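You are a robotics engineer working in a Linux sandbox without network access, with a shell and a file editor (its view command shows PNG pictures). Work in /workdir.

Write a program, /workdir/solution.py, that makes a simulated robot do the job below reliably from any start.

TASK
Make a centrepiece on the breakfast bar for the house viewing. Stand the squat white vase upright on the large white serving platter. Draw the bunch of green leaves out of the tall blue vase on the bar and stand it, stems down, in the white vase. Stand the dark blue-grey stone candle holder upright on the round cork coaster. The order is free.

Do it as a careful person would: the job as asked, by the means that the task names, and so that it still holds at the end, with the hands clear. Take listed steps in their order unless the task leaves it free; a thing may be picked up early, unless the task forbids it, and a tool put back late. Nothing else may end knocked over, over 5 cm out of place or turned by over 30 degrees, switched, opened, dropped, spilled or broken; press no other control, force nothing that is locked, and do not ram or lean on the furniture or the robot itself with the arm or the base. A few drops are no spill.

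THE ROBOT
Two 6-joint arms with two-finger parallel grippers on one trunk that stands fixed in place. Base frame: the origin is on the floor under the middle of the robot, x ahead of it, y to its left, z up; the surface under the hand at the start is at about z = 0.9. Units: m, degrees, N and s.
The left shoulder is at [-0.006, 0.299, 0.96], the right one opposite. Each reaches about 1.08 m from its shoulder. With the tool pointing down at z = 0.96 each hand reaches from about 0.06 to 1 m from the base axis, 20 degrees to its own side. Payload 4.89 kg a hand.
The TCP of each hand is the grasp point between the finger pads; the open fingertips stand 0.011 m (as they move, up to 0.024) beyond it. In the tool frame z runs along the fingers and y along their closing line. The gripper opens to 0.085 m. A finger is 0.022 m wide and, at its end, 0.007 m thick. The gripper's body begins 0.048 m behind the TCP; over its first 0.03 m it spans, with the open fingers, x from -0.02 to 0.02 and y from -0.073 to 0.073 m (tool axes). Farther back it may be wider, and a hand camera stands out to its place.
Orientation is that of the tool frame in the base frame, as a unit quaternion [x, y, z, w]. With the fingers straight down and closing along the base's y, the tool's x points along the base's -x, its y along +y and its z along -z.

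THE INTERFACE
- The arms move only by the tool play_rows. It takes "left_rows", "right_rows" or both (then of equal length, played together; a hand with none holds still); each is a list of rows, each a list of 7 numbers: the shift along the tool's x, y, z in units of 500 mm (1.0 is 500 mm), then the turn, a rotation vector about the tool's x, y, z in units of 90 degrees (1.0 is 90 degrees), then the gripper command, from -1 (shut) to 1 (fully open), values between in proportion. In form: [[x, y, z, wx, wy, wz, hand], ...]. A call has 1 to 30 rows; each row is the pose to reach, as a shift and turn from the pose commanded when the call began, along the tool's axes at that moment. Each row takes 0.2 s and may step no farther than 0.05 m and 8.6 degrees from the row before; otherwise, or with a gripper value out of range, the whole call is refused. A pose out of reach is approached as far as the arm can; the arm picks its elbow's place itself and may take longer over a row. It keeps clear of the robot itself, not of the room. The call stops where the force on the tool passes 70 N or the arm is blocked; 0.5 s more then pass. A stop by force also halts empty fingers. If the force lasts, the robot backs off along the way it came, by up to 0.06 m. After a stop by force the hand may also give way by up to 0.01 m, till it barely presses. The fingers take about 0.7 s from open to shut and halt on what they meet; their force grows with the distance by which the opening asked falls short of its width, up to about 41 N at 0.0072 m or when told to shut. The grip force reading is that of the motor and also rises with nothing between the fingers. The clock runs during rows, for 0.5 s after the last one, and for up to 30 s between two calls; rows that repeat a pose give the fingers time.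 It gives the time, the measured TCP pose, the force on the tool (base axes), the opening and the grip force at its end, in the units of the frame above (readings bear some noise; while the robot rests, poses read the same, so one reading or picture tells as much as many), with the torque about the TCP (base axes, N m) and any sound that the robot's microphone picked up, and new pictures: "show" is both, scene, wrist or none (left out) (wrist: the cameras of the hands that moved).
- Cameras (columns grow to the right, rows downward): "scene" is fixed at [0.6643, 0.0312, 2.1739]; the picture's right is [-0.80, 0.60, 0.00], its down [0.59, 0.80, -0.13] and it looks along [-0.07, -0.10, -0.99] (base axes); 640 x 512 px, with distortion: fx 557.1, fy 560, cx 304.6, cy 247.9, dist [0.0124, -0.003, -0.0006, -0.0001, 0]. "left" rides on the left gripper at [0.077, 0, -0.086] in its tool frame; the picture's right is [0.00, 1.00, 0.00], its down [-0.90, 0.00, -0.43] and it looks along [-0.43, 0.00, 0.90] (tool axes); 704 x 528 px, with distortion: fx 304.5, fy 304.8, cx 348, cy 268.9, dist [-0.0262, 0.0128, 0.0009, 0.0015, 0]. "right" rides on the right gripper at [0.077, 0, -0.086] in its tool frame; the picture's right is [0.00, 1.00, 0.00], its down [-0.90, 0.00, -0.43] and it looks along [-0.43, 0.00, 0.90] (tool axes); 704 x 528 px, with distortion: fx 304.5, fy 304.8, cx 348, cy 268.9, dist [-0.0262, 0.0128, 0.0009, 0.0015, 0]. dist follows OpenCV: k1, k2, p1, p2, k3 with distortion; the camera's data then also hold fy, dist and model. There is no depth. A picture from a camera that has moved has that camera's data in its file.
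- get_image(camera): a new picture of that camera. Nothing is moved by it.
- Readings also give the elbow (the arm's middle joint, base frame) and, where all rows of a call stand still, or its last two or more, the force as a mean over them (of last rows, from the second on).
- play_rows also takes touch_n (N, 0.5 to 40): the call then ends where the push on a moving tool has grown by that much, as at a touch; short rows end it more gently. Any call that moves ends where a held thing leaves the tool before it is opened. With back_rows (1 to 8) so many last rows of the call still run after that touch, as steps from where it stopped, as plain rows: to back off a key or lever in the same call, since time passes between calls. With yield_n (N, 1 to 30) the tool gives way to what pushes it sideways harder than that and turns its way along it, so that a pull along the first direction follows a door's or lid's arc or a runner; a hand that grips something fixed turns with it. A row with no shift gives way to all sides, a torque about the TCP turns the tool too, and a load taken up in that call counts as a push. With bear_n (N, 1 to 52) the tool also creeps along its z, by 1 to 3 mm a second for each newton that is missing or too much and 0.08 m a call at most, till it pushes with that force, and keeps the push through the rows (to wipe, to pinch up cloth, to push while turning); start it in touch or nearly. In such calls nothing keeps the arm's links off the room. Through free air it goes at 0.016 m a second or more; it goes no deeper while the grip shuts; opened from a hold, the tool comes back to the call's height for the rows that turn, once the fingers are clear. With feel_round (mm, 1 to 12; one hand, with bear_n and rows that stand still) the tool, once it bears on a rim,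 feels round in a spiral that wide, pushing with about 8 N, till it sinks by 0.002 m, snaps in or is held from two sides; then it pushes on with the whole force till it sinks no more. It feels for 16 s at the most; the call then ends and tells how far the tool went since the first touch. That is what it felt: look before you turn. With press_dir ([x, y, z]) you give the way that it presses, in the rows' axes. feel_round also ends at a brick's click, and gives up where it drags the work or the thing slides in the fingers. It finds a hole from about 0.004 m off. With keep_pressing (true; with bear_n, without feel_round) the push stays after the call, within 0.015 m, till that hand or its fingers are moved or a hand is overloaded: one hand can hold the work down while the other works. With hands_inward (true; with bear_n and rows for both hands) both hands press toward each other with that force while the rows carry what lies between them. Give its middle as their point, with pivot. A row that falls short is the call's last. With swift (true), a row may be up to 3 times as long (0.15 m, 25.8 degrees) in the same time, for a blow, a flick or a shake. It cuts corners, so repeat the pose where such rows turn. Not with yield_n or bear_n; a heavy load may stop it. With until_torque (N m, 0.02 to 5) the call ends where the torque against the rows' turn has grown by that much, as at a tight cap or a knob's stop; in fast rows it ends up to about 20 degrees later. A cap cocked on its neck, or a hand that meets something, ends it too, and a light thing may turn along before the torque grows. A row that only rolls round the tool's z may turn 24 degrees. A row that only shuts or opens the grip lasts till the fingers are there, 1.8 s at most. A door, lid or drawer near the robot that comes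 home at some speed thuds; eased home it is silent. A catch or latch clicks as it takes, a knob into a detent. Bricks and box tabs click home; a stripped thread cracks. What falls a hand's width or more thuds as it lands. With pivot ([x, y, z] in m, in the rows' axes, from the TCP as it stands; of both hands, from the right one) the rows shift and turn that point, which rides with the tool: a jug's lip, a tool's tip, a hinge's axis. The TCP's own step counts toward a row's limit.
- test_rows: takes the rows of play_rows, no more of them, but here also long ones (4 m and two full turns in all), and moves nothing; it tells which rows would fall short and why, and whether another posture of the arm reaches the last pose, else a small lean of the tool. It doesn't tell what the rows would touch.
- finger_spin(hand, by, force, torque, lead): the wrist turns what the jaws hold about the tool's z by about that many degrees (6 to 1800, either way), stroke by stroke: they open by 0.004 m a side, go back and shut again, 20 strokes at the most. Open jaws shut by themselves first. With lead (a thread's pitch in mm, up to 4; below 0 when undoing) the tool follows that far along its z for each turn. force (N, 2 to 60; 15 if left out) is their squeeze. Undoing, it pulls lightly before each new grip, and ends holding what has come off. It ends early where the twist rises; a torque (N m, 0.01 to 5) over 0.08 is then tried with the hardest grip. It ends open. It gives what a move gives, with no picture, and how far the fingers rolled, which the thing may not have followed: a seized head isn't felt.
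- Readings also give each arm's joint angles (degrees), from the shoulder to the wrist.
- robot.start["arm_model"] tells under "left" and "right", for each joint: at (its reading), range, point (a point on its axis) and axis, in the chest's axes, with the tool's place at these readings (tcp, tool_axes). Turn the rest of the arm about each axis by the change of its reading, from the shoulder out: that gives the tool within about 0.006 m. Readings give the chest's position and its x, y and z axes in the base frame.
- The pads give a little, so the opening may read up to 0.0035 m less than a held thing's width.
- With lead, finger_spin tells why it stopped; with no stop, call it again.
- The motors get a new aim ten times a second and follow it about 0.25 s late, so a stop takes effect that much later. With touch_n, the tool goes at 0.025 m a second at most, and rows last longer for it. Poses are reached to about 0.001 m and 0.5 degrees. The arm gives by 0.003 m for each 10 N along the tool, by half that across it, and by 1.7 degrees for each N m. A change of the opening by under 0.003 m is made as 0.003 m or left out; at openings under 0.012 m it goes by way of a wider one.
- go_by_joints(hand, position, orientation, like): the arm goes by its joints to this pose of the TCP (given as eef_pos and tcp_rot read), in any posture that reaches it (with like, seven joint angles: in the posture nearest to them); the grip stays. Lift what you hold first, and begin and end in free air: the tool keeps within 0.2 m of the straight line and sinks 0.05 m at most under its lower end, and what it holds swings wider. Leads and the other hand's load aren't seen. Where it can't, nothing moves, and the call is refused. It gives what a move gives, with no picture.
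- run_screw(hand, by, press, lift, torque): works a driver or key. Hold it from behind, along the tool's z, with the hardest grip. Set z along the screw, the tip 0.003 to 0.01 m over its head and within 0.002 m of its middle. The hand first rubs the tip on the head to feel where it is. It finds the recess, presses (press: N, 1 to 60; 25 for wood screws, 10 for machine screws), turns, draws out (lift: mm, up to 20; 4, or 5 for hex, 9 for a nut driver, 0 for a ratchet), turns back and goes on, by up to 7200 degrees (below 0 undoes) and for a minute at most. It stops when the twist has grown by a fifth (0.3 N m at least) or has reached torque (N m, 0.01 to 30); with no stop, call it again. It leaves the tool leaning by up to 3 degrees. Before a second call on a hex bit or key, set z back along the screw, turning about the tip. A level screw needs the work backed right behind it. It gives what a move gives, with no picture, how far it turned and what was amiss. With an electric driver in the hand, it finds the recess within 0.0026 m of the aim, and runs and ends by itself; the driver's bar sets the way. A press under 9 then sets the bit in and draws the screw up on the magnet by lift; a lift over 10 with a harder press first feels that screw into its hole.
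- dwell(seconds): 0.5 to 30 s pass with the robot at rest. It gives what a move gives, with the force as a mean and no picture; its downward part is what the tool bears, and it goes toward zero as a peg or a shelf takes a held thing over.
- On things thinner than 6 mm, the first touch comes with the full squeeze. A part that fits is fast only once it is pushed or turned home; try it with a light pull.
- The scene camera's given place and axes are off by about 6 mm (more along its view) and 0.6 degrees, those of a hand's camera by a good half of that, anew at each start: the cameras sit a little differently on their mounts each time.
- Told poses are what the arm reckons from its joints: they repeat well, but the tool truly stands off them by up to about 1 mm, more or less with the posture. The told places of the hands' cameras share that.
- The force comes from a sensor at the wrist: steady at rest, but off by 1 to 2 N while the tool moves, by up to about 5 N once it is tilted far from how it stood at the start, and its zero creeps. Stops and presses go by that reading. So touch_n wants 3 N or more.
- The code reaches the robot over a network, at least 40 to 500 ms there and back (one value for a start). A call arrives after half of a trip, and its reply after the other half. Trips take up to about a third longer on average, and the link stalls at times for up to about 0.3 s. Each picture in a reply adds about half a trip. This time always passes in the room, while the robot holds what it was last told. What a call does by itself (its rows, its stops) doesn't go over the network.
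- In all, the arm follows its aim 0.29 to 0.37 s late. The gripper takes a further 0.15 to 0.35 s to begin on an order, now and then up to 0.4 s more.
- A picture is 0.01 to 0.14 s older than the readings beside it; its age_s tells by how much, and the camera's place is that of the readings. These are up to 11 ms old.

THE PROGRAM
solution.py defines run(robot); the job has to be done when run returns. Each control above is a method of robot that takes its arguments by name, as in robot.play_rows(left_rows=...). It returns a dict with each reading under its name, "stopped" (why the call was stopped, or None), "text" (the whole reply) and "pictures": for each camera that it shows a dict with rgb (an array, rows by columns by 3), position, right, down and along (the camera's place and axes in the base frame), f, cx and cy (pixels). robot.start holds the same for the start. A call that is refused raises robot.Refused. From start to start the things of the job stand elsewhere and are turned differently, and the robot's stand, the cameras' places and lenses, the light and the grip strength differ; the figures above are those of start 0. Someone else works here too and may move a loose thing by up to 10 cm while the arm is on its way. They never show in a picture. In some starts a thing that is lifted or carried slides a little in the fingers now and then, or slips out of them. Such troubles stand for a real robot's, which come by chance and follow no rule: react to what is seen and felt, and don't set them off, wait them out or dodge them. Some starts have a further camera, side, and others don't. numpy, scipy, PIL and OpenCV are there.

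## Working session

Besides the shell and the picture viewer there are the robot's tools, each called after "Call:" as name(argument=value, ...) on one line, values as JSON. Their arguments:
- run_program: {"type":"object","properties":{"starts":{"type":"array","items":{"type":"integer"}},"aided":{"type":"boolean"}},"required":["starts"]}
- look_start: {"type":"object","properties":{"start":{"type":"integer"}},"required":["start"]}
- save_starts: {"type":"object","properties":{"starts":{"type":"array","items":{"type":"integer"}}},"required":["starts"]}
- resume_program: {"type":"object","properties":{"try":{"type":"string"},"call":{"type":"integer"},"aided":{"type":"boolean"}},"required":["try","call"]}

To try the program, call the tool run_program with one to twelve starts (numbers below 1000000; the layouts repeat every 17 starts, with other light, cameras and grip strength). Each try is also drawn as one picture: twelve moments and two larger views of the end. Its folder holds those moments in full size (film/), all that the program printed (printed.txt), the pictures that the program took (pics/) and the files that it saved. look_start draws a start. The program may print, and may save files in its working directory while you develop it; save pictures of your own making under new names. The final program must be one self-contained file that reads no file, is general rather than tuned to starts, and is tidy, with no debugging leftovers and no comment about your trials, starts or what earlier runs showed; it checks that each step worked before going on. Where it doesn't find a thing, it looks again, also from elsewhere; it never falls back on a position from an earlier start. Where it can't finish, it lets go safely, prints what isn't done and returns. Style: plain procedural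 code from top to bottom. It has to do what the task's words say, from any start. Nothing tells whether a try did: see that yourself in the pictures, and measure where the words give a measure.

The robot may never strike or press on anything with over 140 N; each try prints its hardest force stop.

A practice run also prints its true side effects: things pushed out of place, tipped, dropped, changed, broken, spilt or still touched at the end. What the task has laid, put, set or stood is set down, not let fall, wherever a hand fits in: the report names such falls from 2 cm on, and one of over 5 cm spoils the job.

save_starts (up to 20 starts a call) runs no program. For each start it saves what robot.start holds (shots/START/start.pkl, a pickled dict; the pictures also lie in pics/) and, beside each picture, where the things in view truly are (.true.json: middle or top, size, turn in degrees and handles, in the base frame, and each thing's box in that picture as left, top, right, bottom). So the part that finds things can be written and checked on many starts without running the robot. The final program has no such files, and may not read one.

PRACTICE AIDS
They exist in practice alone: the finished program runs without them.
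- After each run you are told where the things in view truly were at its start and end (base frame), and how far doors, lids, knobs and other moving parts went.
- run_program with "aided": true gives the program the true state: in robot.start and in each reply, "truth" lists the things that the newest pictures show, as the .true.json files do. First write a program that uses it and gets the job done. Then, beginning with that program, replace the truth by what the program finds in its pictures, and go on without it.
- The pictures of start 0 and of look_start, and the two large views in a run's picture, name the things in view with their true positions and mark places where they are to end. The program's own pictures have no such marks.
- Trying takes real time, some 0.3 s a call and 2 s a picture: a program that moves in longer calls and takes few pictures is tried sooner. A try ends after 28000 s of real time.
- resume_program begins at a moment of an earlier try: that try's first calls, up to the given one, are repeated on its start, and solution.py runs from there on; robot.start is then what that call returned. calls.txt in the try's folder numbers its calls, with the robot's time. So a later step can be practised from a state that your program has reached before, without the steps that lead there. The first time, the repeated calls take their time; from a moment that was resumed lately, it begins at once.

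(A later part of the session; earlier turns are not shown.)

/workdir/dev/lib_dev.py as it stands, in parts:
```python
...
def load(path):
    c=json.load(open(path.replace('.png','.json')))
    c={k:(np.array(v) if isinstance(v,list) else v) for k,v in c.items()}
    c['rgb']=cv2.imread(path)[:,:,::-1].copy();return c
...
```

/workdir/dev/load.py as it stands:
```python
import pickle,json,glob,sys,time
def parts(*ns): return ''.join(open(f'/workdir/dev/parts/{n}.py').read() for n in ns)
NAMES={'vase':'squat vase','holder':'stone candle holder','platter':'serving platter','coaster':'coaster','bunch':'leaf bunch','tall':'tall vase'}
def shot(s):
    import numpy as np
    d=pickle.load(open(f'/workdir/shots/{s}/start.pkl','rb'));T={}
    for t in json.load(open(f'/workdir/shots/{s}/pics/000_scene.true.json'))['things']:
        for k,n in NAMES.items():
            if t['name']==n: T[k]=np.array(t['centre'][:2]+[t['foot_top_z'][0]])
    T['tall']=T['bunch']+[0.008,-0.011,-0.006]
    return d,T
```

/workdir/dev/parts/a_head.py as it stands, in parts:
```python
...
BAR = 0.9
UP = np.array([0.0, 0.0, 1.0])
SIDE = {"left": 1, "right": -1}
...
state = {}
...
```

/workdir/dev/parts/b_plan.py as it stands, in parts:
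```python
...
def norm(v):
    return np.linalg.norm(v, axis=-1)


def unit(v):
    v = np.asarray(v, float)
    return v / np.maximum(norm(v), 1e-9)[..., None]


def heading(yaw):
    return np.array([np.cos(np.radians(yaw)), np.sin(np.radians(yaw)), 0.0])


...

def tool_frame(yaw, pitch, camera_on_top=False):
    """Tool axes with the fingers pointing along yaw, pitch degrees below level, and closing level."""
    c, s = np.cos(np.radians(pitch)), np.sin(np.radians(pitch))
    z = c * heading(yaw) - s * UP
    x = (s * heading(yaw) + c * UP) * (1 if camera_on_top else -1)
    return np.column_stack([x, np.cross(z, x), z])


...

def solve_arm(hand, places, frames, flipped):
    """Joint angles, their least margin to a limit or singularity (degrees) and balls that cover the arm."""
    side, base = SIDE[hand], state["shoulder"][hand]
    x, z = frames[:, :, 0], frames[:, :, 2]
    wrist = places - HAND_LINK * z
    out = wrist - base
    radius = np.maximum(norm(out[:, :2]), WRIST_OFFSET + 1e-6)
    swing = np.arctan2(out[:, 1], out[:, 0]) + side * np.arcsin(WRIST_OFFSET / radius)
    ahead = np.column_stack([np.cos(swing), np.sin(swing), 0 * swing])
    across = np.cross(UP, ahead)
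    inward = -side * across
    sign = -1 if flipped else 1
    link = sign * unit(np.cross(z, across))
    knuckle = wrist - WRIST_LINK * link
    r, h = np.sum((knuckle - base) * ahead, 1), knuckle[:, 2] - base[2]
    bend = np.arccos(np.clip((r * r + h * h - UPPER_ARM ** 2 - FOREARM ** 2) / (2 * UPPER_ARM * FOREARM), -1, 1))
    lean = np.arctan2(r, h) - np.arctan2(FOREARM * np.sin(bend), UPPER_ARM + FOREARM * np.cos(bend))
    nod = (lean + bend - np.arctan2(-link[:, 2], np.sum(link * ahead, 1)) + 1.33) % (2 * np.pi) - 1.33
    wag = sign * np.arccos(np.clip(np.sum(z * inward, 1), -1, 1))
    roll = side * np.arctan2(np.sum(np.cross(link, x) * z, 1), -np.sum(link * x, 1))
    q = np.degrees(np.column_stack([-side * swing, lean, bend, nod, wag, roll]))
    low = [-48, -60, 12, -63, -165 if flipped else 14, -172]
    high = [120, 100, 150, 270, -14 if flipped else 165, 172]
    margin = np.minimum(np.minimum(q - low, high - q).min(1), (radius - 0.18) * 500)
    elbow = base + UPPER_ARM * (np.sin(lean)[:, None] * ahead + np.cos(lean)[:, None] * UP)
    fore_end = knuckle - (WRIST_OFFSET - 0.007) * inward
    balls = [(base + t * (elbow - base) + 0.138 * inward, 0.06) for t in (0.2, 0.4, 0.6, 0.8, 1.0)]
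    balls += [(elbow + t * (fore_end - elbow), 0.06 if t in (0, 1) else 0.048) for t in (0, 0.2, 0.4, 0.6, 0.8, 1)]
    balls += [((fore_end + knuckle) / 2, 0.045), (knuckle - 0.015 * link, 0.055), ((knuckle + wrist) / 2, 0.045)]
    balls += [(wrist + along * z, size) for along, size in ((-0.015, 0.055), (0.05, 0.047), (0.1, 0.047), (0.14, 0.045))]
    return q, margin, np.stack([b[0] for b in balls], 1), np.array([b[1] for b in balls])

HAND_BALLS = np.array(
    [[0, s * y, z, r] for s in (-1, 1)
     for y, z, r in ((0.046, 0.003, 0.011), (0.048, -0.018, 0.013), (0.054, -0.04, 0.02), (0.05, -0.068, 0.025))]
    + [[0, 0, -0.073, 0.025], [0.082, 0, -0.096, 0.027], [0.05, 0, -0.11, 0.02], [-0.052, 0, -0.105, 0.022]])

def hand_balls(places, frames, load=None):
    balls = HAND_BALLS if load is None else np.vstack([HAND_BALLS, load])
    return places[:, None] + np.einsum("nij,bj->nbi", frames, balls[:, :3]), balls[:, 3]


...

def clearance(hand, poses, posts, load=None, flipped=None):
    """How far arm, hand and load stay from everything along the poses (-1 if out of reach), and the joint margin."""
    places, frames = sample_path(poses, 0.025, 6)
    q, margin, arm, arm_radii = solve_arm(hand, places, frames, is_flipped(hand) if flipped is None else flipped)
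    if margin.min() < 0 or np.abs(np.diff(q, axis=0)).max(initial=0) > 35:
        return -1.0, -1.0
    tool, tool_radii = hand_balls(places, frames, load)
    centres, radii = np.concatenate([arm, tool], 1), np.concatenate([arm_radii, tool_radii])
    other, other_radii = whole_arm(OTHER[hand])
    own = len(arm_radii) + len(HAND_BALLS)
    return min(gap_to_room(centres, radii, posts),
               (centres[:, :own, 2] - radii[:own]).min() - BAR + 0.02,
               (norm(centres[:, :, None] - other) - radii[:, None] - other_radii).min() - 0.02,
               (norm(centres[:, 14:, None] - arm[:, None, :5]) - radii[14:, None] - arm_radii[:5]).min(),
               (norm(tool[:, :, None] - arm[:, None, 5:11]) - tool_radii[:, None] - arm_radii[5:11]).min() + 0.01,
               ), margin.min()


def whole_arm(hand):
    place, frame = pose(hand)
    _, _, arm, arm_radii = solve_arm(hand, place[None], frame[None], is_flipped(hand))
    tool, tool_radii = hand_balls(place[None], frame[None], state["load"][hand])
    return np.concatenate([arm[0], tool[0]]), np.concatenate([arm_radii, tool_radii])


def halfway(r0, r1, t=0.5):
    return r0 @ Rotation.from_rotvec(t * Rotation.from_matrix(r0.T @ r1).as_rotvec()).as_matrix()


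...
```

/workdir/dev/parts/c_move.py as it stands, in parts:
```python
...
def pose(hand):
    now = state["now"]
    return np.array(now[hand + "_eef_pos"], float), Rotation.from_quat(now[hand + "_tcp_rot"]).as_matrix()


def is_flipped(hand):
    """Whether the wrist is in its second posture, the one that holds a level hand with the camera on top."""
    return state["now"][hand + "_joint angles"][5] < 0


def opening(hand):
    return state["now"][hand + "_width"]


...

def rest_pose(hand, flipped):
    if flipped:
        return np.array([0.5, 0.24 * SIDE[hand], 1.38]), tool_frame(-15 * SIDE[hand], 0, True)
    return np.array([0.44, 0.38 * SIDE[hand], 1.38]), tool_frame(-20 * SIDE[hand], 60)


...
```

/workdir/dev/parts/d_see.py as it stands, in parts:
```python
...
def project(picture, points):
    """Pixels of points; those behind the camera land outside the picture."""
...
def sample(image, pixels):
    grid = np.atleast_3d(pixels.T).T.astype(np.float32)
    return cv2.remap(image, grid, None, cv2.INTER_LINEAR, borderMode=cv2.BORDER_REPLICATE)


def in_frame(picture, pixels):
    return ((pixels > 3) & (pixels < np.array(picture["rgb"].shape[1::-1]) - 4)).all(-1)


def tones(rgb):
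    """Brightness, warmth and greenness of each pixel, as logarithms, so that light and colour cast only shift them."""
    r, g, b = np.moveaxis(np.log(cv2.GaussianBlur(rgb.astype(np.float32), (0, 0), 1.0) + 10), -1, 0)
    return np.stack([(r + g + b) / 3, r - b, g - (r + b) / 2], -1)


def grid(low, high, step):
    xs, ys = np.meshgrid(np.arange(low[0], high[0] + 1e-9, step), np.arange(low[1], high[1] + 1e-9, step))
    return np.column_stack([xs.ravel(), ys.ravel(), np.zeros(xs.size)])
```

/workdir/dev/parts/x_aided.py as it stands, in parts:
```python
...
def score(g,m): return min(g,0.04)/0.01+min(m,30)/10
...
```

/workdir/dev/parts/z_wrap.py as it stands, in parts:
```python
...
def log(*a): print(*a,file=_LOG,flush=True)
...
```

```bash
cd /workdir && cat >> dev/load.py <<'E'
def pic(png):
    import numpy as np,cv2
    c=json.load(open(png[:-4]+'.json'))
    c={k:(np.array(v,float) if isinstance(v,list) else v) for k,v in c.items()}
    c['rgb']=cv2.imread(png)[:,:,::-1].copy();c['file']=png;c['name']=png[:-4].split('_')[-1]
    return c
def run_pics(run):
    """[(png, call, truth{name:(centre,yaw,tilt,foot z)}, widths)] from log.txt"""
    import re,numpy as np
    files=sorted(glob.glob(f'/workdir/runs/{run}/pics/*.png'));out=[];T={};W={'left':0.085,'right':0.085};pend=[];call=0;i=3
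    pend=[(f,0) for f in files[:3]]
    def flush():
        for f,c in pend: out.append((f,c,dict(T),dict(W)))
        pend.clear()
    for l in open(f'/workdir/runs/{run}/log.txt'):
        m=re.match(r'\s+true (.*) (\[.*\]) (\S+) (\S+) (\S+)',l)
        if m:
            for k,n in NAMES.items():
                if n==m[1]: T[k]=(np.array(eval(m[2])),eval(m[3]),eval(m[4]),float(m[5]))
            continue
        m=re.match(r'(\d+) ',l)
        if not m: continue
        flush();call=int(m[1])
        w=re.search(r'(left|right) \d+ \[.* w (\S+) ',l)
        if w: W[w[1]]=float(w[2])
        n=1 if ('get_image' in l or ' wrist ' in l) else 2 if ' both ' in l else 3 if ' both3 ' in l else 0
        pend+=[(f,call) for f in files[i:i+n]];i+=n
    flush()
    assert i==len(files),(run,i,len(files))
    return out
def base(t):
    import numpy as np
    return np.array([t[0][0],t[0][1],t[3]])
E
cat > dev/t6.py <<'E'
import sys,os; sys.path.insert(0,'/workdir/dev')
from load import *
exec(parts('a_head','b_plan','c_move','d_see'))
import collections
runs=[os.path.basename(r) for r in sorted(glob.glob('/workdir/runs/0*')) if os.path.exists(r+'/log.txt') and r[14:17] in('005','006','007','008','010')]
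rng=np.random.default_rng(0)
def disc(r,h,n=200):
    a=rng.uniform(0,6.3,n);q=r*np.sqrt(rng.uniform(0,1,n));return np.column_stack([q*np.cos(a),q*np.sin(a),h+0*a])
S=collections.defaultdict(list)
for run in runs:
    ref={}
    for f,c,T,W in run_pics(run):
        p=pic(f);t=tones(p['rgb']);cam=p['name']
        def col(P):
            px=project(p,P);ok=in_frame(p,px)
            if cam!='scene': ok&=(px[:,1]<300)|((abs(px[:,0]-348)<80)&(px[:,1]<430)&(W[cam]>0.08))
            return sample(t,px[ok][None])[0] if ok.mean()>0.5 else None
        if cam not in ref:
            px=project(p,grid((0.3,-0.35),(0.75,0.55),0.01)+BAR*UP);ok=in_frame(p,px)
            if cam!='scene': ok&=px[:,1]<300
            v=sample(t,px[ok][None])[0];w=v[:,1]
            ref[cam]=np.median(v[(w>np.percentile(w,50))&(w<np.percentile(w,90))],0)
        if cam=='scene' and c>0: continue
        for k,P in dict(platter=disc(0.12,0.01),coaster=disc(0.035,0.006),vase=disc(0.04,0.08),holder=np.vstack([disc(0.015,0.09),disc(0.015,0.03)]),tall=disc(0.02,0.15),bunch=disc(0.05,0.3)).items():
            if k not in T: continue
            if k=='coaster' and norm(T['holder'][0][:2]-T[k][0][:2])<0.2: continue
            v=col(base(T[k])+P)
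            if v is not None: S[k,cam=='scene'].append(np.median(v,0)-ref[cam])
        v=col(grid((0.3,-0.35),(0.75,0.55),0.03)+BAR*UP)
        if v is not None: S['table',cam=='scene']+=list(v[::10]-ref[cam])
for k in sorted(S): print(k,len(S[k]),*[np.percentile(np.array(S[k])[:,j],[3,15,50,85,97]).round(2) for j in range(3)])
E
python3 dev/t6.py
```

```text
Traceback (most recent call last):
  File "/workdir/dev/t6.py", line 12, in <module>
    for f,c,T,W in run_pics(run):
                   ~~~~~~~~^^^^^
  File "/workdir/dev/load.py", line 40, in run_pics
    assert i==len(files),(run,i,len(files))
           ^^^^^^^^^^^^^
AssertionError: ('007_start18', 25, 26)
```

```bash
cd /workdir && sed -i 's/assert i==len(files),(run,i,len(files))/assert len(files)-2<=i<=len(files),(run,i,len(files))/' dev/load.py && python3 dev/t6.py
```

```text
Traceback (most recent call last):
  File "/workdir/dev/t6.py", line 27, in <module>
    v=col(base(T[k])+P)
  File "/workdir/dev/t6.py", line 16, in col
    if cam!='scene': ok&=(px[:,1]<300)|((abs(px[:,0]-348)<80)&(px[:,1]<430)&(W[cam]>0.08))
                                                                             ~^^^^^
KeyError: 'side'
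```

```bash
cd /workdir && ls runs/*/pics/000_side.png | wc -l; ls runs/*/pics/000_side.png | head -3; sed -i "s/pend=\[(f,0) for f in files\[:3\]\]/files=[f for f in files if 'side' not in f];pend=[(f,0) for f in files[:3]]/" dev/load.py && python3 dev/t6.py
```

```text
1
runs/007_start18/pics/000_side.png
('bunch', False) 41 [-0.43 -0.26  0.03  0.18  0.23] [-0.43 -0.4  -0.36 -0.33 -0.31] [-0.02 -0.01  0.02  0.07  0.08]
('bunch', True) 31 [-0.57 -0.54 -0.39 -0.24 -0.15] [-0.39 -0.37 -0.32 -0.26 -0.24] [0.06 0.07 0.08 0.09 0.09]
('coaster', False) 49 [0.26 0.37 0.43 0.52 0.59] [-0.38 -0.13 -0.09 -0.05 -0.04] [-0.05  0.    0.01  0.01  0.02]
('coaster', True) 31 [0.26 0.38 0.45 0.51 0.53] [-0.09 -0.06 -0.03  0.01  0.03] [0.   0.01 0.02 0.02 0.02]
('holder', False) 206 [-0.48 -0.34 -0.18 -0.05  0.31] [-0.65 -0.61 -0.54 -0.49 -0.42] [-0.13 -0.12 -0.11 -0.1  -0.05]
('holder', True) 31 [-0.56 -0.46 -0.32 -0.18 -0.07] [-0.59 -0.59 -0.54 -0.49 -0.45] [-0.1  -0.1  -0.09 -0.08 -0.08]
('platter', False) 197 [-0.27  0.42  0.59  0.73  0.82] [-0.54 -0.52 -0.47 -0.42 -0.4 ] [-0.09 -0.07 -0.06 -0.05 -0.04]
('platter', True) 31 [0.52 0.58 0.7  0.84 0.85] [-0.51 -0.5  -0.44 -0.37 -0.34] [-0.07 -0.06 -0.06 -0.04 -0.04]
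('table', False) 4681 [-0.5  -0.13  0.11  0.55  0.79] [-0.54 -0.48 -0.11  0.03  0.1 ] [-0.1  -0.07 -0.02  0.02  0.04]
('table', True) 1533 [-0.35 -0.14  0.14  0.61  0.84] [-0.52 -0.45 -0.16  0.07  0.15] [-0.08 -0.05 -0.02  0.01  0.03]
('tall', False) 153 [-0.55 -0.41 -0.29 -0.02  0.06] [-0.77 -0.76 -0.7  -0.59 -0.51] [-0.14 -0.13 -0.12 -0.09 -0.07]
('vase', False) 263 [0.22 0.36 0.54 0.7  0.8 ] [-0.56 -0.53 -0.46 -0.41 -0.37] [-0.08 -0.07 -0.06 -0.04 -0.03]
('vase', True) 31 [0.43 0.51 0.63 0.73 0.75] [-0.5  -0.48 -0.42 -0.4  -0.33] [-0.06 -0.05 -0.04 -0.04 -0.04]
```

```bash
cd /workdir && python3 - <<'E'
import re
p='dev/parts/b_plan.py';s=open(p).read()
s=s.replace('''def tool_frame(yaw, pitch, camera_on_top=False):
    """Tool axes with the fingers pointing along yaw, pitch degrees below level, and closing level."""
    c, s = np.cos(np.radians(pitch)), np.sin(np.radians(pitch))
    z = c * heading(yaw) - s * UP
    x = (s * heading(yaw) + c * UP) * (1 if camera_on_top else -1)
''','''def tool_frame(yaw, pitch):
    """Tool axes with the fingers pointing along yaw, pitch degrees below level, closing level, camera underneath."""
    c, s = np.cos(np.radians(pitch)), np.sin(np.radians(pitch))
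    z = c * heading(yaw) - s * UP
    x = -s * heading(yaw) - c * UP
''')
s=s.replace("def solve_arm(hand, places, frames, flipped):","def solve_arm(hand, places, frames):")
s=s.replace("    sign = -1 if flipped else 1\n    link = sign * unit","    link = unit").replace("wag = sign * np","wag = np")
s=s.replace("""    low = [-48, -60, 12, -63, -165 if flipped else 14, -172]
    high = [120, 100, 150, 270, -14 if flipped else 165, 172]
""","""    low, high = [-48, -60, 12, -63, 14, -172], [120, 100, 150, 270, 165, 172]
""")
s=s.replace("load=None, flipped=None):","load=None):").replace(", is_flipped(hand) if flipped is None else flipped)",")").replace("frame[None], is_flipped(hand))","frame[None])")
open(p,'w').write(s)
p='dev/parts/c_move.py';s=open(p).read()
s=re.sub(r'def is_flipped.*?\n\n\n','',s,flags=re.S,count=1)
s=s[:s.index('def rest_pose')]+'''def rest_pose(hand):
    """Out of the way, with the hand's camera looking over the bar."""
    return np.array([0.42, 0.38 * SIDE[hand], 1.38]), tool_frame(-20 * SIDE[hand], 68)
'''
open(p,'w').write(s)
E
cat > dev/parts/d_see.py <<'E'


# ---------------------------------------------------------------- seeing

# Profiles as (radius, height), from the foot up.
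SHAPES = {
    "vase": [(0.036, 0), (0.048, 0.015), (0.055, 0.045), (0.058, 0.1), (0.054, 0.112), (0.03, 0.13), (0.026, 0.134), (0.0265, 0.176)],
    "holder": [(0.033, 0), (0.036, 0.015), (0.036, 0.048), (0.024, 0.06), (0.033, 0.085), (0.033, 0.105), (0.027, 0.124)],
    "platter": [(0.08, 0), (0.135, 0.021), (0.135, 0.024)],
    "coaster": [(0.05, 0), (0.05, 0.006)],
    "tall vase": [(0.044, 0), (0.049, 0.01), (0.049, 0.226)],
}
# Brightness, warmth and greenness against the bare bar: the usual value and its spread.
COLOURS = {
    "vase": ((0.55, -0.46, -0.06), (0.45, 0.2, 0.1)),
    "holder": ((-0.25, -0.55, -0.1), (0.42, 0.22, 0.1)),
    "platter": ((0.65, -0.46, -0.06), (0.45, 0.2, 0.1)),
    "coaster": ((0.45, -0.06, 0.01), (0.3, 0.2, 0.1)),
    "tall vase": ((-0.3, -0.66, -0.12), (0.55, 0.28, 0.1)),
}
MOUTH = 0.021


def grid(low, high, step):
    xs, ys = np.meshgrid(np.arange(low[0], high[0] + 1e-9, step), np.arange(low[1], high[1] + 1e-9, step))
    return np.stack([xs, ys, 0 * xs + BAR], -1)


def project(picture, points):
    """Pixels of points; those behind the camera land outside the picture."""
    local = (points - picture["position"]) @ np.array([picture["right"], picture["down"], picture["along"]]).T
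    depth = np.maximum(local[..., 2], 1e-4)
    x, y = np.clip(local[..., 0] / depth, -2, 2), np.clip(local[..., 1] / depth, -2, 2)
    k1, k2, p1, p2, k3 = picture.get("dist", np.zeros(5))
    r = x * x + y * y
    gain = 1 + r * (k1 + r * (k2 + r * k3))
    x, y = x * gain + 2 * p1 * x * y + p2 * (r + 2 * x * x), y * gain + p1 * (r + 2 * y * y) + 2 * p2 * x * y
    return np.stack([picture["cx"] + picture["f"] * x, picture["cy"] + picture.get("fy", picture["f"]) * y], -1)


def sample(image, pixels):
    """The image's values at an array (rows, columns, 2) of pixels; zero outside the picture."""
    return cv2.remap(image, pixels.astype(np.float32), None, cv2.INTER_LINEAR)


def prepare(picture, camera):
    """Add to a picture where the robot does not hide the view, and each pixel's tones against the bare bar."""
    clear = np.zeros(picture["rgb"].shape[:2], np.float32)
    clear[6:-6, 6:-6] = 1
    for hand in SIDE:
        centres, radii = whole_arm(hand, FINGER_BALLS if hand == camera else HAND_BALLS)
        depths = (centres - picture["position"]) @ picture["along"]
        for pixel, radius, depth in zip(project(picture, centres), radii, depths):
            if depth > 1.3 * radius:
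                cv2.circle(clear, pixel.astype(int).tolist(), int(picture["f"] * radius / depth) + 3, 0, -1)
    r, g, b = np.moveaxis(np.log(cv2.GaussianBlur(picture["rgb"].astype(np.float32), (0, 0), 1.0) + 10), -1, 0)
    tones = np.stack([(r + g + b) / 3, r - b, g - (r + b) / 2], -1)
    if camera not in state["bar tone"]:
        pixels = project(picture, grid((0.3, -0.35), (0.75, 0.55), 0.01))
        bar = sample(tones, pixels)[sample(clear, pixels) == 1]
        state["bar tone"][camera] = np.median(bar[np.argsort(bar[:, 1])[len(bar) // 2:len(bar) * 9 // 10]], 0)
    return dict(picture, clear=clear, tones=tones - state["bar tone"][camera], camera=camera)


def likeness(tones, name):
    usual, spread = COLOURS[name]
    return 1 / (1 + np.sum(((tones - usual) / spread) ** 2, -1) ** 3)


def rings(profile, count):
    round_ = np.array([heading(yaw) for yaw in np.arange(count) * 360 / count])
    return np.array([radius * round_ + height * UP for radius, height in profile])


def outline(name, eye):
    """Points on the outline of a thing that stands at the origin, seen from the eye, and their outward directions."""
    profile = np.array(SHAPES[name])
    heights = np.union1d(profile[:, 1], np.arange(0, profile[-1, 1], 0.02))
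    corners = rings(zip(np.interp(heights, profile[:, 1], profile[:, 0]), heights), 40)
    along = unit(corners.mean((0, 1)) - eye)
    right = unit(np.cross(along, [0.6, 0.8, 0.01]))
    axes = np.array([right, np.cross(along, right), along])
    local = (corners - eye) @ axes.T
    flat = local[..., :2] / np.maximum(local[..., 2:], 0.02)
    scale = 190 / np.abs(flat).max()
    mask = np.zeros((400, 400), np.uint8)
    for pair in np.concatenate([flat[:-1], flat[1:]], 1):
        cv2.fillConvexPoly(mask, cv2.convexHull(np.round(pair * scale + 200).astype(np.int32)), 1)
    border = (max(cv2.findContours(mask, cv2.RETR_EXTERNAL, cv2.CHAIN_APPROX_NONE)[0], key=len)[:, 0] - 200) / scale
    picked = np.arange(72) * len(border) // 72
    depth = local[..., 2].ravel()[norm(border[picked, None] - flat.reshape(-1, 2)).argmin(1)]
    points = eye + np.column_stack([border[picked], np.ones(72)]) @ axes * depth[:, None]
    way = unit(border[(picked + 6) % len(border)] - border[picked - 6])
    outward = np.column_stack([-way[:, 1], way[:, 0]]) @ axes[:2]
    if name == "vase" and along[2] < -0.3:
        mouth = rings([(MOUTH, profile[-1, 1])], 16)[0]
        points, outward = np.vstack([points, mouth]), np.vstack([outward, unit(mouth * [-1, -1, 0])])
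    return points, outward


def evidence(picture, name, points, outward, slack):
    """For each of many outlines: above 0 where the picture shows it within the slack, below where it does not."""
    pixels = project(picture, points)
    middle = len(points) // 2
    across = unit(project(picture, points[middle] + 0.001 * outward) - pixels[middle])
    width = max(1.5, slack * picture["f"] / norm(points[middle].mean(0) - picture["position"]))
    inner, outer, ahead, behind, deep = (
        sample(picture["tones"], pixels + step) for step in
        (-width * across, width * across, across[:, ::-1] * [width, -width], across[:, ::-1] * [-width, width],
         -(width + 2) * across))
    edge = np.maximum(norm(inner - outer) - 0.7 * norm(ahead - behind), 0)
    clear = sample(picture["clear"], pixels)
    alike = (likeness(deep, name) * clear).sum(1) / (clear.sum(1) + 1e-6)
    return ((edge / (edge + 0.08) * alike[:, None] - 0.3) * clear).mean(1)


def scan(picture, name, feet, slack):
    """The evidence for the thing standing at each of the places."""
    flat = feet.reshape(-1, 3)
    scores = np.zeros(len(flat))
    cells = np.round(flat[:, :2] / (0.2 * norm(flat.mean(0) - picture["position"]))) @ [1000, 1]
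    for cell in np.unique(cells):
        part = flat[cells == cell]
        points, outward = outline(name, picture["position"] - part.mean(0))
        scores[cells == cell] = evidence(picture, name, part[:, None] + points, outward, slack)
    return scores.reshape(feet.shape[:-1])


def settle(score, spread, rounds=6):
    """The small change, within about the spread, that scores best, and that score. score takes changes and a slack."""
    random = np.random.default_rng(0)
    best = np.zeros(len(spread))
    for shrink in 0.6 ** np.arange(rounds):
        changes = best + random.normal(size=(100 * len(spread), len(spread))) * spread * shrink
        scores = score(changes, 0.4 * spread[0] * shrink)
        best = changes[np.argsort(scores)[-8:]].mean(0)
    return best, scores.max()


def fit(picture, name, foot, reach):
    """Where near the foot the thing stands in this picture, and how well that fits."""
    points, outward = outline(name, picture["position"] - foot)
    flat = np.eye(3)[:2]
    shift, quality = settle(
        lambda shifts, slack: evidence(picture, name, (foot + shifts @ flat)[:, None] + points, outward, slack),
        np.full(2, reach))
    return foot + shift @ flat, quality
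E
python3 - <<'E'
p='/workdir/dev/parts/b_plan.py';s=open(p).read()
s=s.replace('''def whole_arm(hand):
    place, frame = pose(hand)
    _, _, arm, arm_radii = solve_arm(hand, place[None], frame[None])
    tool, tool_radii = hand_balls(place[None], frame[None], state["load"][hand])
''','''def whole_arm(hand, balls):
    place, frame = pose(hand)
    _, _, arm, arm_radii = solve_arm(hand, place[None], frame[None])
    tool, tool_radii = place + balls[None, :, :3] @ frame.T, balls[:, 3]
''')
open(p,'w').write(s)
E
cat > dev/t7.py <<'E'
import sys,os; sys.path.insert(0,'/workdir/dev')
from load import *
exec(parts('a_head','b_plan','c_move','d_see'))
def draw(f,T,names):
    p=pic(f);im=p['rgb'][:,:,::-1].copy();im=cv2.resize(im,None,fx=2,fy=2,interpolation=cv2.INTER_CUBIC);allp=[]
    for k in names:
        b=base(T[k.split()[0]]);pts,out=outline(k,p['position']-b)
        a=project(p,b+pts);e=project(p,b+pts+0.002*out);allp.append(a)
        for u,v in zip(a*2+.5,e*2+.5): cv2.circle(im,tuple(np.round(u).astype(int).tolist()),2,(0,0,255),-1);cv2.line(im,tuple(np.round(u).astype(int).tolist()),tuple(np.round(v).astype(int).tolist()),(0,255,0))
    a=np.vstack(allp)*2;c=(a.min(0)+a.max(0))/2;r=(a.max(0)-a.min(0)).max()/2+15
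    return cv2.warpAffine(im,np.array([[240/r,0,240-c[0]*240/r],[0,240/r,240-c[1]*240/r]]),(480,480),flags=cv2.INTER_AREA)
D={os.path.basename(f)[:-4]:(f,T) for f,c,T,W in run_pics('010_start8')}
E={os.path.basename(f)[:-4]:(f,T) for f,c,T,W in run_pics('011_start2')}
ims=[draw(*D[a],[n]) for a,n in [('016_left','vase'),('018_left','vase'),('076_left','vase'),('003_left','platter'),('037_left','holder'),('039_left','holder'),('052_left','holder'),('037_left','tall vase')]]
cv2.imwrite('dev/m.png',np.vstack([np.hstack(ims[:4]),np.hstack(ims[4:])]))
E
python3 dev/t7.py
```

```text
(no output)
```

View /workdir/dev/m.png

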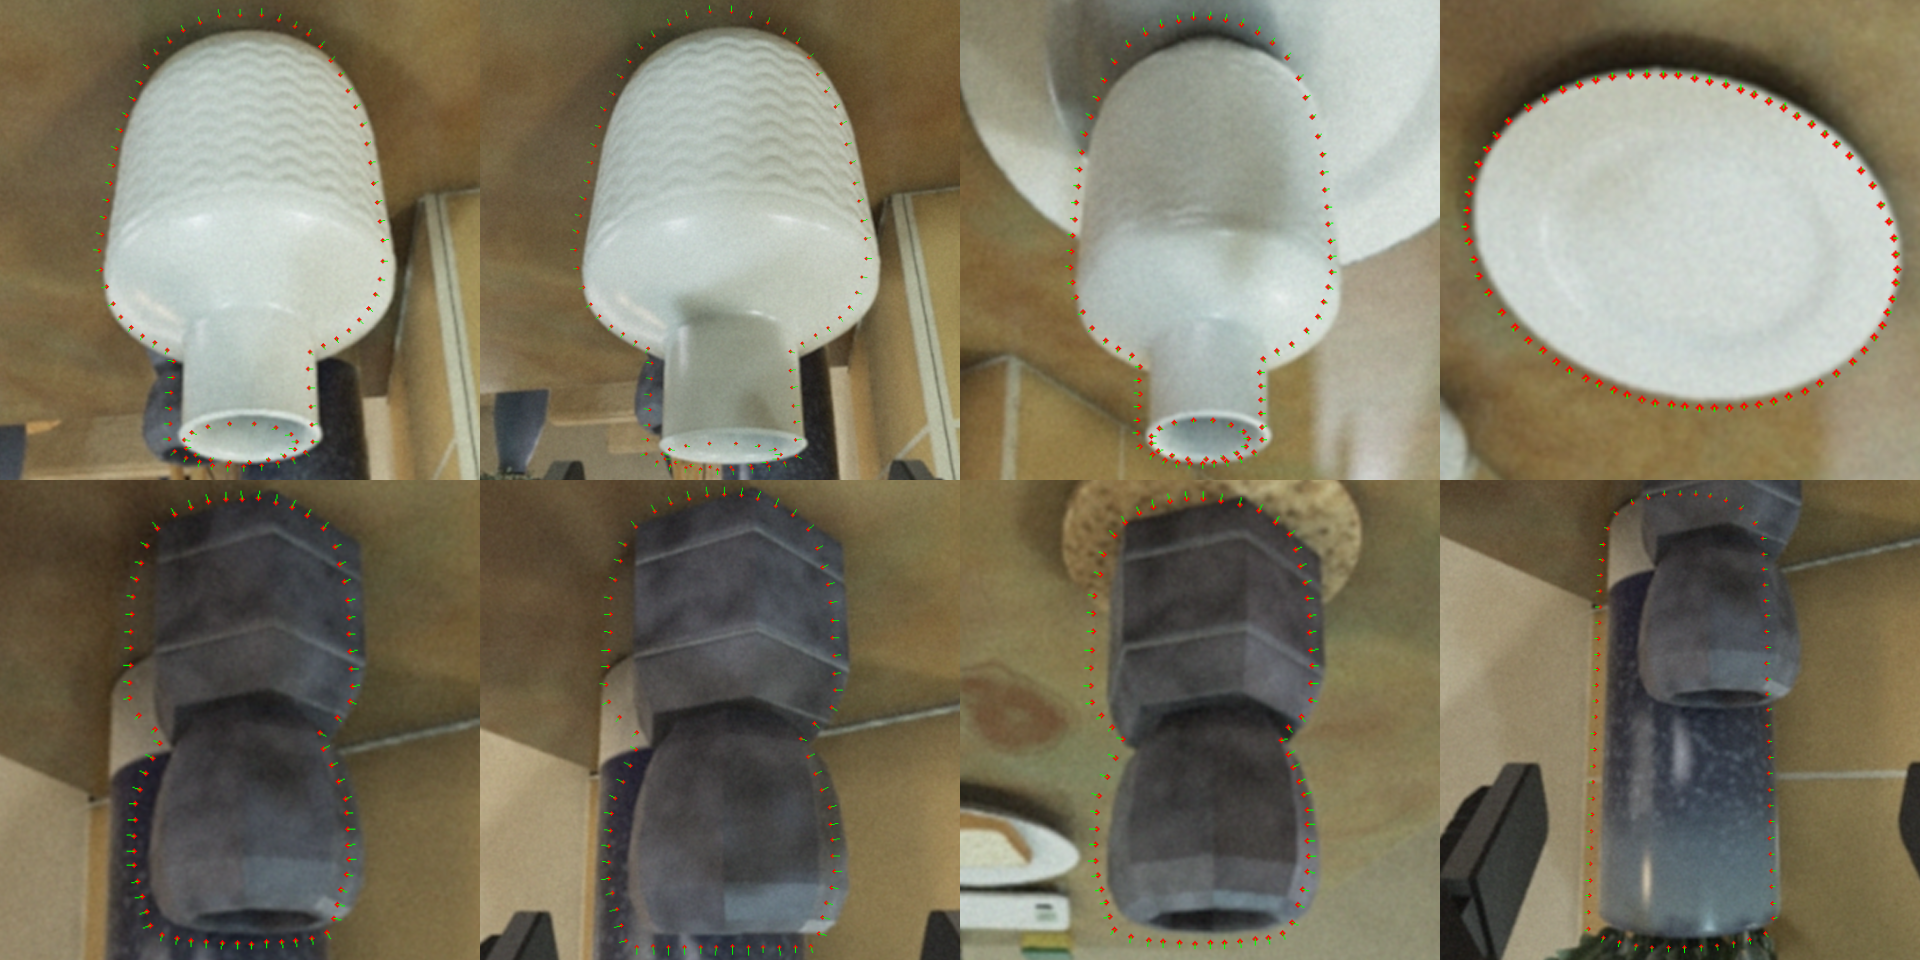

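```bash
cd /workdir && python3 - <<'E'
p='/workdir/dev/parts/b_plan.py';s=open(p).read()
a=s.index('def whole_arm');b=s.index('def halfway')
s=s[:a]+'''def whole_arm(hand):
    """Balls that cover the arm as it stands, with its hand and load."""
    place, frame = pose(hand)
    _, _, arm, arm_radii = solve_arm(hand, place[None], frame[None])
    tool, tool_radii = hand_balls(place[None], frame[None], state["load"][hand])
    return np.concatenate([arm[0], tool[0]]), np.concatenate([arm_radii, tool_radii])


'''+s[b:]
open(p,'w').write(s)
p='/workdir/dev/parts/d_see.py';s=open(p).read()
a=s.index('def prepare');b=s.index('    r, g, b = np.moveaxis(np.log')
s=s[:a]+'''def clear_view(picture, camera):
    """1 where the picture is not taken up by the robot, else 0."""
    clear = np.zeros(picture["rgb"].shape[:2], np.float32)
    clear[6:-6, 6:-6] = 1
    for hand in SIDE:
        centres, radii = whole_arm(hand)
        depths = (centres - picture["position"]) @ picture["along"]
        for pixel, radius, depth in zip(project(picture, centres), radii, depths):
            if depth > 0.17:
                cv2.circle(clear, pixel.astype(int).tolist(), int(picture["f"] * radius / depth), 0, -1)
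    if camera in SIDE:
        (place, frame), half = pose(camera), opening(camera) / 2
        boxes = [((-0.02, 0.03), (-0.04, 0.04), (-0.07, -0.055))]
        for side in (-1, 1):
            boxes += [((-0.012, 0.012), (side * half, side * (half + 0.012)), (-0.03, 0.028 - 0.3 * half)),
                      ((-0.018, 0.018), (side * (half - 0.008), side * (half + 0.045)), (-0.07, -0.03))]
        for box in boxes:
            corners = place + np.stack(np.meshgrid(*box), -1).reshape(-1, 3) @ frame.T
            cv2.fillConvexPoly(clear, cv2.convexHull(project(picture, corners).astype(np.int32)), 0)
    return clear


def prepare(picture, camera):
    """Add to a picture its clear part and each pixel's tones: logarithms, so that light and colour cast drop out."""
    clear = clear_view(picture, camera)
'''+s[b:]
open(p,'w').write(s)
E
cat >> dev/load.py <<'E'
def replay(run,G,want=lambda f,c:True):
    """yields prepared pictures of a run that has replies.pkl, with truth"""
    import numpy as np
    R=pickle.load(open(f'/workdir/runs/{run}/replies.pkl','rb'));d=R[0];st=G['state']
    st.update(shoulder={h:np.array(d['chest position'])+d['arm_model'][h]['point'][0] for h in ('left','right')},load={'left':None,'right':None});st['bar tone']={}
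    for f,c,T,W in run_pics(run):
        if c>0 and not want(f,c): continue
        st['now']=R[max(k for k in R if k<=c and 'left_eef_pos' in R[k])]
        p=pic(f);p=G['prepare'](p,p['name'])
        if want(f,c): yield p,c,T,W
E
cat > dev/t8.py <<'E'
import sys,os; sys.path.insert(0,'/workdir/dev')
from load import *
exec(parts('a_head','b_plan','c_move','d_see'))
ims=[]
for p,c,T,W in replay('010_start8',globals(),lambda f,c:os.path.basename(f)[:-4] in('003_left','022_left','025_scene','046_left')):
    im=p['rgb'][:512,:640,::-1].copy();im[p['clear'][:512,:640]==0,2]=160;ims.append(cv2.resize(im,None,fx=.7,fy=.7,interpolation=cv2.INTER_AREA))
cv2.imwrite('dev/m.png',np.hstack(ims))
E
python3 dev/t8.py
cat > dev/t9.py <<'E'
import sys,os; sys.path.insert(0,'/workdir/dev')
from load import *
exec(parts('a_head','b_plan','c_move','d_see'))
name=sys.argv[1]
if name=='vase': SHAPES[name]=[(0.03,0),(0.043,0.012),(0.052,0.035),(0.056,0.07),(0.058,0.105),(0.054,0.116),(0.027,0.135),(0.0245,0.14),(0.025,0.172),(0.0265,0.176)]
else: SHAPES[name]=[(0.031,0),(0.035,0.014),(0.035,0.044),(0.025,0.06),(0.031,0.08),(0.034,0.105),(0.027,0.124)]
D=[]
for run in ['010_start0','010_start1','010_start8','010_start14']:
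    for p,c,T,W in replay(run,globals(),lambda f,c:'scene' not in f):
        b=base(T[name]);px=project(p,b+0.09*UP)
        if 0.15<norm(b+0.09*UP-p['position'])<0.36 and T[name][2]==0 and abs(px[0]-350)<100 and 60<px[1]<300: D.append([p,b,b.copy()])
print(len(D))
def sc(p,b,sl=0.001):
    pts,out=outline(name,p['position']-b);return evidence(p,name,(b+pts)[None],out,sl)[0]
for it in range(4):
    for d in D:
        p,b=d[:2];pts,out=outline(name,p['position']-b)
        s,q=settle(lambda sh,sl:evidence(p,name,(b+sh)[:,None]+pts,out,sl),np.full(3,0.005 if it==0 else 0.002));d[1]=b+s
    best=np.mean([sc(*d[:2]) for d in D]);print(it,best.round(3),(np.mean([d[1]-d[2] for d in D],0)*1000).round(1))
    for i in range(len(SHAPES[name])):
        for j in (0,1):
            if j==1 and i in(0,len(SHAPES[name])-1): continue
            for dl in (-0.001*(1+j),0.001*(1+j)):
                old=list(SHAPES[name]);v=list(old[i]);v[j]=round(v[j]+dl,4);SHAPES[name][i]=tuple(v)
                s=np.mean([sc(*d[:2]) for d in D]) if np.all(np.diff([h for r,h in SHAPES[name]])>0) else -1
                if s>best: best=s;break
                SHAPES[name]=old
print(SHAPES[name])
E
python3 dev/t9.py vase & python3 dev/t9.py holder > dev/o.txt; wait; cat dev/o.txt
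```

```text
18
0 0.19 [-0.8  2.3  1. ]
1 0.27 [-1.4  1.5  0.4]
2 0.315 [-1.3  1.   0.1]
3 0.324 [-1.4  1.  -0. ]
[(0.027, 0), (0.04, 0.016), (0.053, 0.035), (0.057, 0.064), (0.058, 0.107), (0.057, 0.118), (0.025, 0.137), (0.0255, 0.14), (0.025, 0.17), (0.0265, 0.176)]
19
0 0.118 [-2.7  0.6  0.9]
1 0.133 [-2.8  0.1  0.9]
2 0.142 [-3.6  0.2  1.1]
3 0.146 [-4.3  0.   1.3]
[(0.031, 0), (0.036, 0.008), (0.034, 0.05), (0.024, 0.064), (0.031, 0.084), (0.034, 0.105), (0.027, 0.124)]
```

View /workdir/dev/m.png

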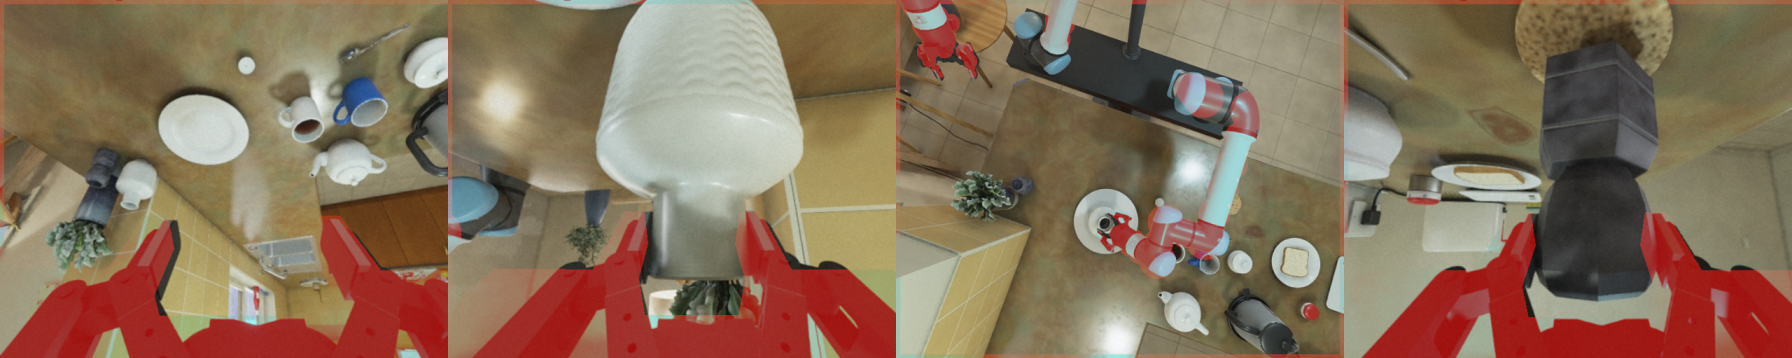

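```bash
cd /workdir && python3 - <<'E'
import re
p='/workdir/dev/parts/d_see.py';s=open(p).read()
s=re.sub(r'    "vase": \[.*\n    "holder": \[.*\n','''    "vase": [(0.028, 0), (0.04, 0.015), (0.053, 0.035), (0.057, 0.064), (0.058, 0.107), (0.056, 0.118), (0.025, 0.137),
             (0.025, 0.17), (0.0265, 0.176)],
    "holder": [(0.031, 0), (0.035, 0.009), (0.0345, 0.049), (0.024, 0.063), (0.031, 0.084), (0.034, 0.105), (0.027, 0.124)],
''',s)
s=s.replace("width = max(1.5, slack * picture","width = max(1.5, max(slack, 0.0015) * picture")
s+='''

def doubt(picture, place):
    """By how much a place that is read from this picture may be off."""
    return 0.003 + 0.012 * norm(place - picture["position"])


def locate(name, pictures, low, high):
    """The place between two corners where the pictures agree best that the thing stands, and how well it fits."""
    step = 0.008
    feet = grid(low, high, step)
    feet[..., 2] = floor_under(feet, name)
    scores = [scan(picture, name, feet, 0.6 * step) for picture in pictures]
    spans = [int(round(doubt(picture, feet.mean((0, 1))) / step)) for picture in pictures]
    total = sum(cv2.dilate(score, np.ones((2 * span + 1,) * 2, np.uint8)) for score, span in zip(scores, spans))
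    rough = feet.reshape(-1, 3)[total.argmax()]
    state['dbg']=(feet,total)
    places, weights, quality = [], [], 0
    for picture, score, span in zip(pictures, scores, spans):
        near = np.abs(feet - rough).max(-1) < (span + 0.5) * step
        place, fitness = fit(picture, name, feet[near][score[near].argmax()], 0.004)
        places.append(place)
        weights.append(max(fitness - 0.03, 1e-6) / doubt(picture, place) ** 2)
        quality += fitness
        state.setdefault('fits',[]).append((place,fitness))
    return np.average(places, 0, weights), quality


def floor_under(feet, name):
    return BAR
'''
open(p,'w').write(s)
E
cat > dev/t10.py <<'E'
import sys,os; sys.path.insert(0,'/workdir/dev')
from load import *
exec(parts('a_head','b_plan','c_move','d_see'))
for s in eval(sys.argv[1]):
    d,T=shot(s);T['tall vase']=T['tall']
    state.update(now=d,shoulder={h:np.array(d['chest position'])+d['arm_model'][h]['point'][0] for h in SIDE},load={'left':None,'right':None});state['bar tone']={}
    P=[prepare(d['pictures'][c],c) for c in ('scene','left','right')];t0=time.time();o=f'{s:2d}'
    for name in SHAPES:
        state['fits']=[]
        b,q=locate(name,P,(0.25,-0.55),(1.1,0.8));feet,tot=state['dbg'];far=norm(feet-T[name])>0.05
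        o+=f" | {name[:4]} {norm(b-T[name])*1000:3.0f} q{q:.2f} {tot[~far].max():.2f}/{tot[far].max():.2f}"
    print(o,round(time.time()-t0),flush=True)
E
python3 dev/t10.py "range(0,9)" > dev/o.txt & python3 dev/t10.py "range(9,17)" > dev/o2.txt; wait; cat dev/o.txt dev/o2.txt
```

```text
 0 | vase  12 q0.68 0.64/0.16 | hold   3 q1.07 1.08/0.02 | plat   3 q1.53 1.53/0.15 | coas   2 q1.13 0.87/0.00 | tall 1084 q0.01 -0.17/0.00 7
 1 | vase   3 q1.02 1.01/0.16 | hold   1 q1.07 1.00/0.00 | plat   1 q1.67 1.68/-0.14 | coas   3 q0.89 0.86/0.00 | tall 388 q0.00 -0.17/0.00 6
 2 | vase   2 q0.82 0.84/0.11 | hold   3 q0.70 0.64/-0.12 | plat   2 q1.48 1.48/-0.16 | coas   5 q1.18 1.07/-0.11 | tall 355 q-0.08 -0.23/-0.10 6
 3 | vase   4 q0.79 0.85/0.20 | hold   4 q0.95 0.91/0.00 | plat   6 q1.71 1.73/0.00 | coas   4 q1.09 1.09/0.00 | tall 818 q0.00 -0.14/0.00 5
 4 | vase   4 q0.97 0.96/0.08 | hold   4 q0.90 0.89/0.02 | plat   1 q1.72 1.76/0.01 | coas   1 q1.28 1.07/0.00 | tall 955 q0.01 -0.11/0.00 6
 5 | vase   7 q0.79 0.80/0.03 | hold   1 q0.89 0.94/0.01 | plat   1 q1.71 1.72/0.00 | coas   4 q0.92 0.95/0.00 | tall 857 q0.01 -0.08/0.02 6
 6 | vase   1 q0.63 0.64/0.19 | hold   1 q0.85 0.89/0.00 | plat   0 q1.60 1.60/0.00 | coas   3 q1.24 1.14/0.00 | tall 862 q0.01 -0.17/0.01 6
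 7 | vase   3 q0.77 0.77/0.20 | hold   5 q0.91 0.91/0.00 | plat   3 q1.59 1.62/0.00 | coas   1 q0.85 0.82/0.01 | tall 825 q0.00 -0.17/0.00 5
 8 | vase   4 q0.69 0.70/0.13 | hold   7 q0.98 0.91/0.00 | plat   7 q1.31 1.38/-0.10 | coas   4 q0.77 0.72/-0.01 | tall 1096 q0.00 -0.09/0.00 5
 9 | vase   8 q0.79 0.78/0.04 | hold   5 q0.90 0.93/0.02 | plat   5 q1.50 1.42/0.00 | coas   5 q1.28 1.29/0.00 | tall 535 q0.00 -0.13/0.00 6
10 | vase   5 q1.00 0.94/0.02 | hold   6 q0.97 0.87/0.00 | plat   6 q1.66 1.64/0.00 | coas   8 q0.92 0.89/0.00 | tall 797 q0.00 -0.10/0.00 5
11 | vase   5 q0.81 0.84/0.08 | hold   3 q1.04 0.92/0.05 | plat   2 q1.53 1.53/0.00 | coas   2 q1.30 1.09/0.00 | tall 980 q0.03 -0.05/0.02 5
12 | vase  13 q0.80 0.82/0.15 | hold   3 q0.95 0.91/0.01 | plat   4 q1.50 1.51/-0.05 | coas   6 q1.05 0.97/0.00 | tall 340 q0.01 -0.11/0.01 5
13 | vase   4 q0.67 0.72/0.14 | hold   2 q0.80 0.75/0.00 | plat   2 q1.58 1.52/-0.04 | coas   2 q1.33 1.32/0.00 | tall 1100 q0.00 -0.21/0.00 5
14 | vase   1 q0.63 0.63/0.14 | hold   3 q0.64 0.58/0.00 | plat   4 q1.67 1.63/-0.06 | coas   5 q0.85 0.63/0.00 | tall 337 q0.00 -0.23/0.00 6
15 | vase   9 q0.52 0.54/0.20 | hold   2 q0.81 0.81/0.00 | plat   1 q1.64 1.63/0.00 | coas   9 q0.93 0.90/0.00 | tall 813 q0.00 -0.17/0.00 6
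16 | vase   1 q0.83 0.80/0.10 | hold   4 q0.67 0.72/0.04 | plat   7 q1.61 1.62/0.00 | coas   9 q1.15 1.11/0.00 | tall 142 q0.06 -0.13/0.04 6
```

```bash
cd /workdir
cat > dev/t11.py <<'E'
import sys,os; sys.path.insert(0,'/workdir/dev')
from load import *
exec(parts('a_head','b_plan','c_move','d_see'))
COLOURS['leaves']=((-0.15,-0.33,0.07),(0.6,0.22,0.085))
def leafy(p):
    t=p['tones'];rough=cv2.GaussianBlur(np.abs(t[...,0]-cv2.GaussianBlur(t[...,0],(0,0),4)),(0,0),3)
    return likeness(cv2.GaussianBlur(t,(0,0),2),'leaves')*np.clip(rough/0.03-0.6,0,1)
ims=[]
def add(p):
    m=leafy(p);im=np.vstack([p['rgb'][:512,:640,::-1],cv2.cvtColor((m[:512,:640]*255).astype(np.uint8),cv2.COLOR_GRAY2BGR)]);ims.append(cv2.resize(im,None,fx=.5,fy=.5,interpolation=cv2.INTER_AREA))
for run,n in (('010_start8',('003_left','006_right')),('010_start14',('000_scene','006_right')),('010_start0',('000_scene','006_right'))):
    for p,c,T,W in replay(run,globals(),lambda f,c:os.path.basename(f)[:-4] in n): add(p)
cv2.imwrite('dev/m.png',np.hstack(ims))
E
python3 dev/t11.py
```

```text
(no output)
```

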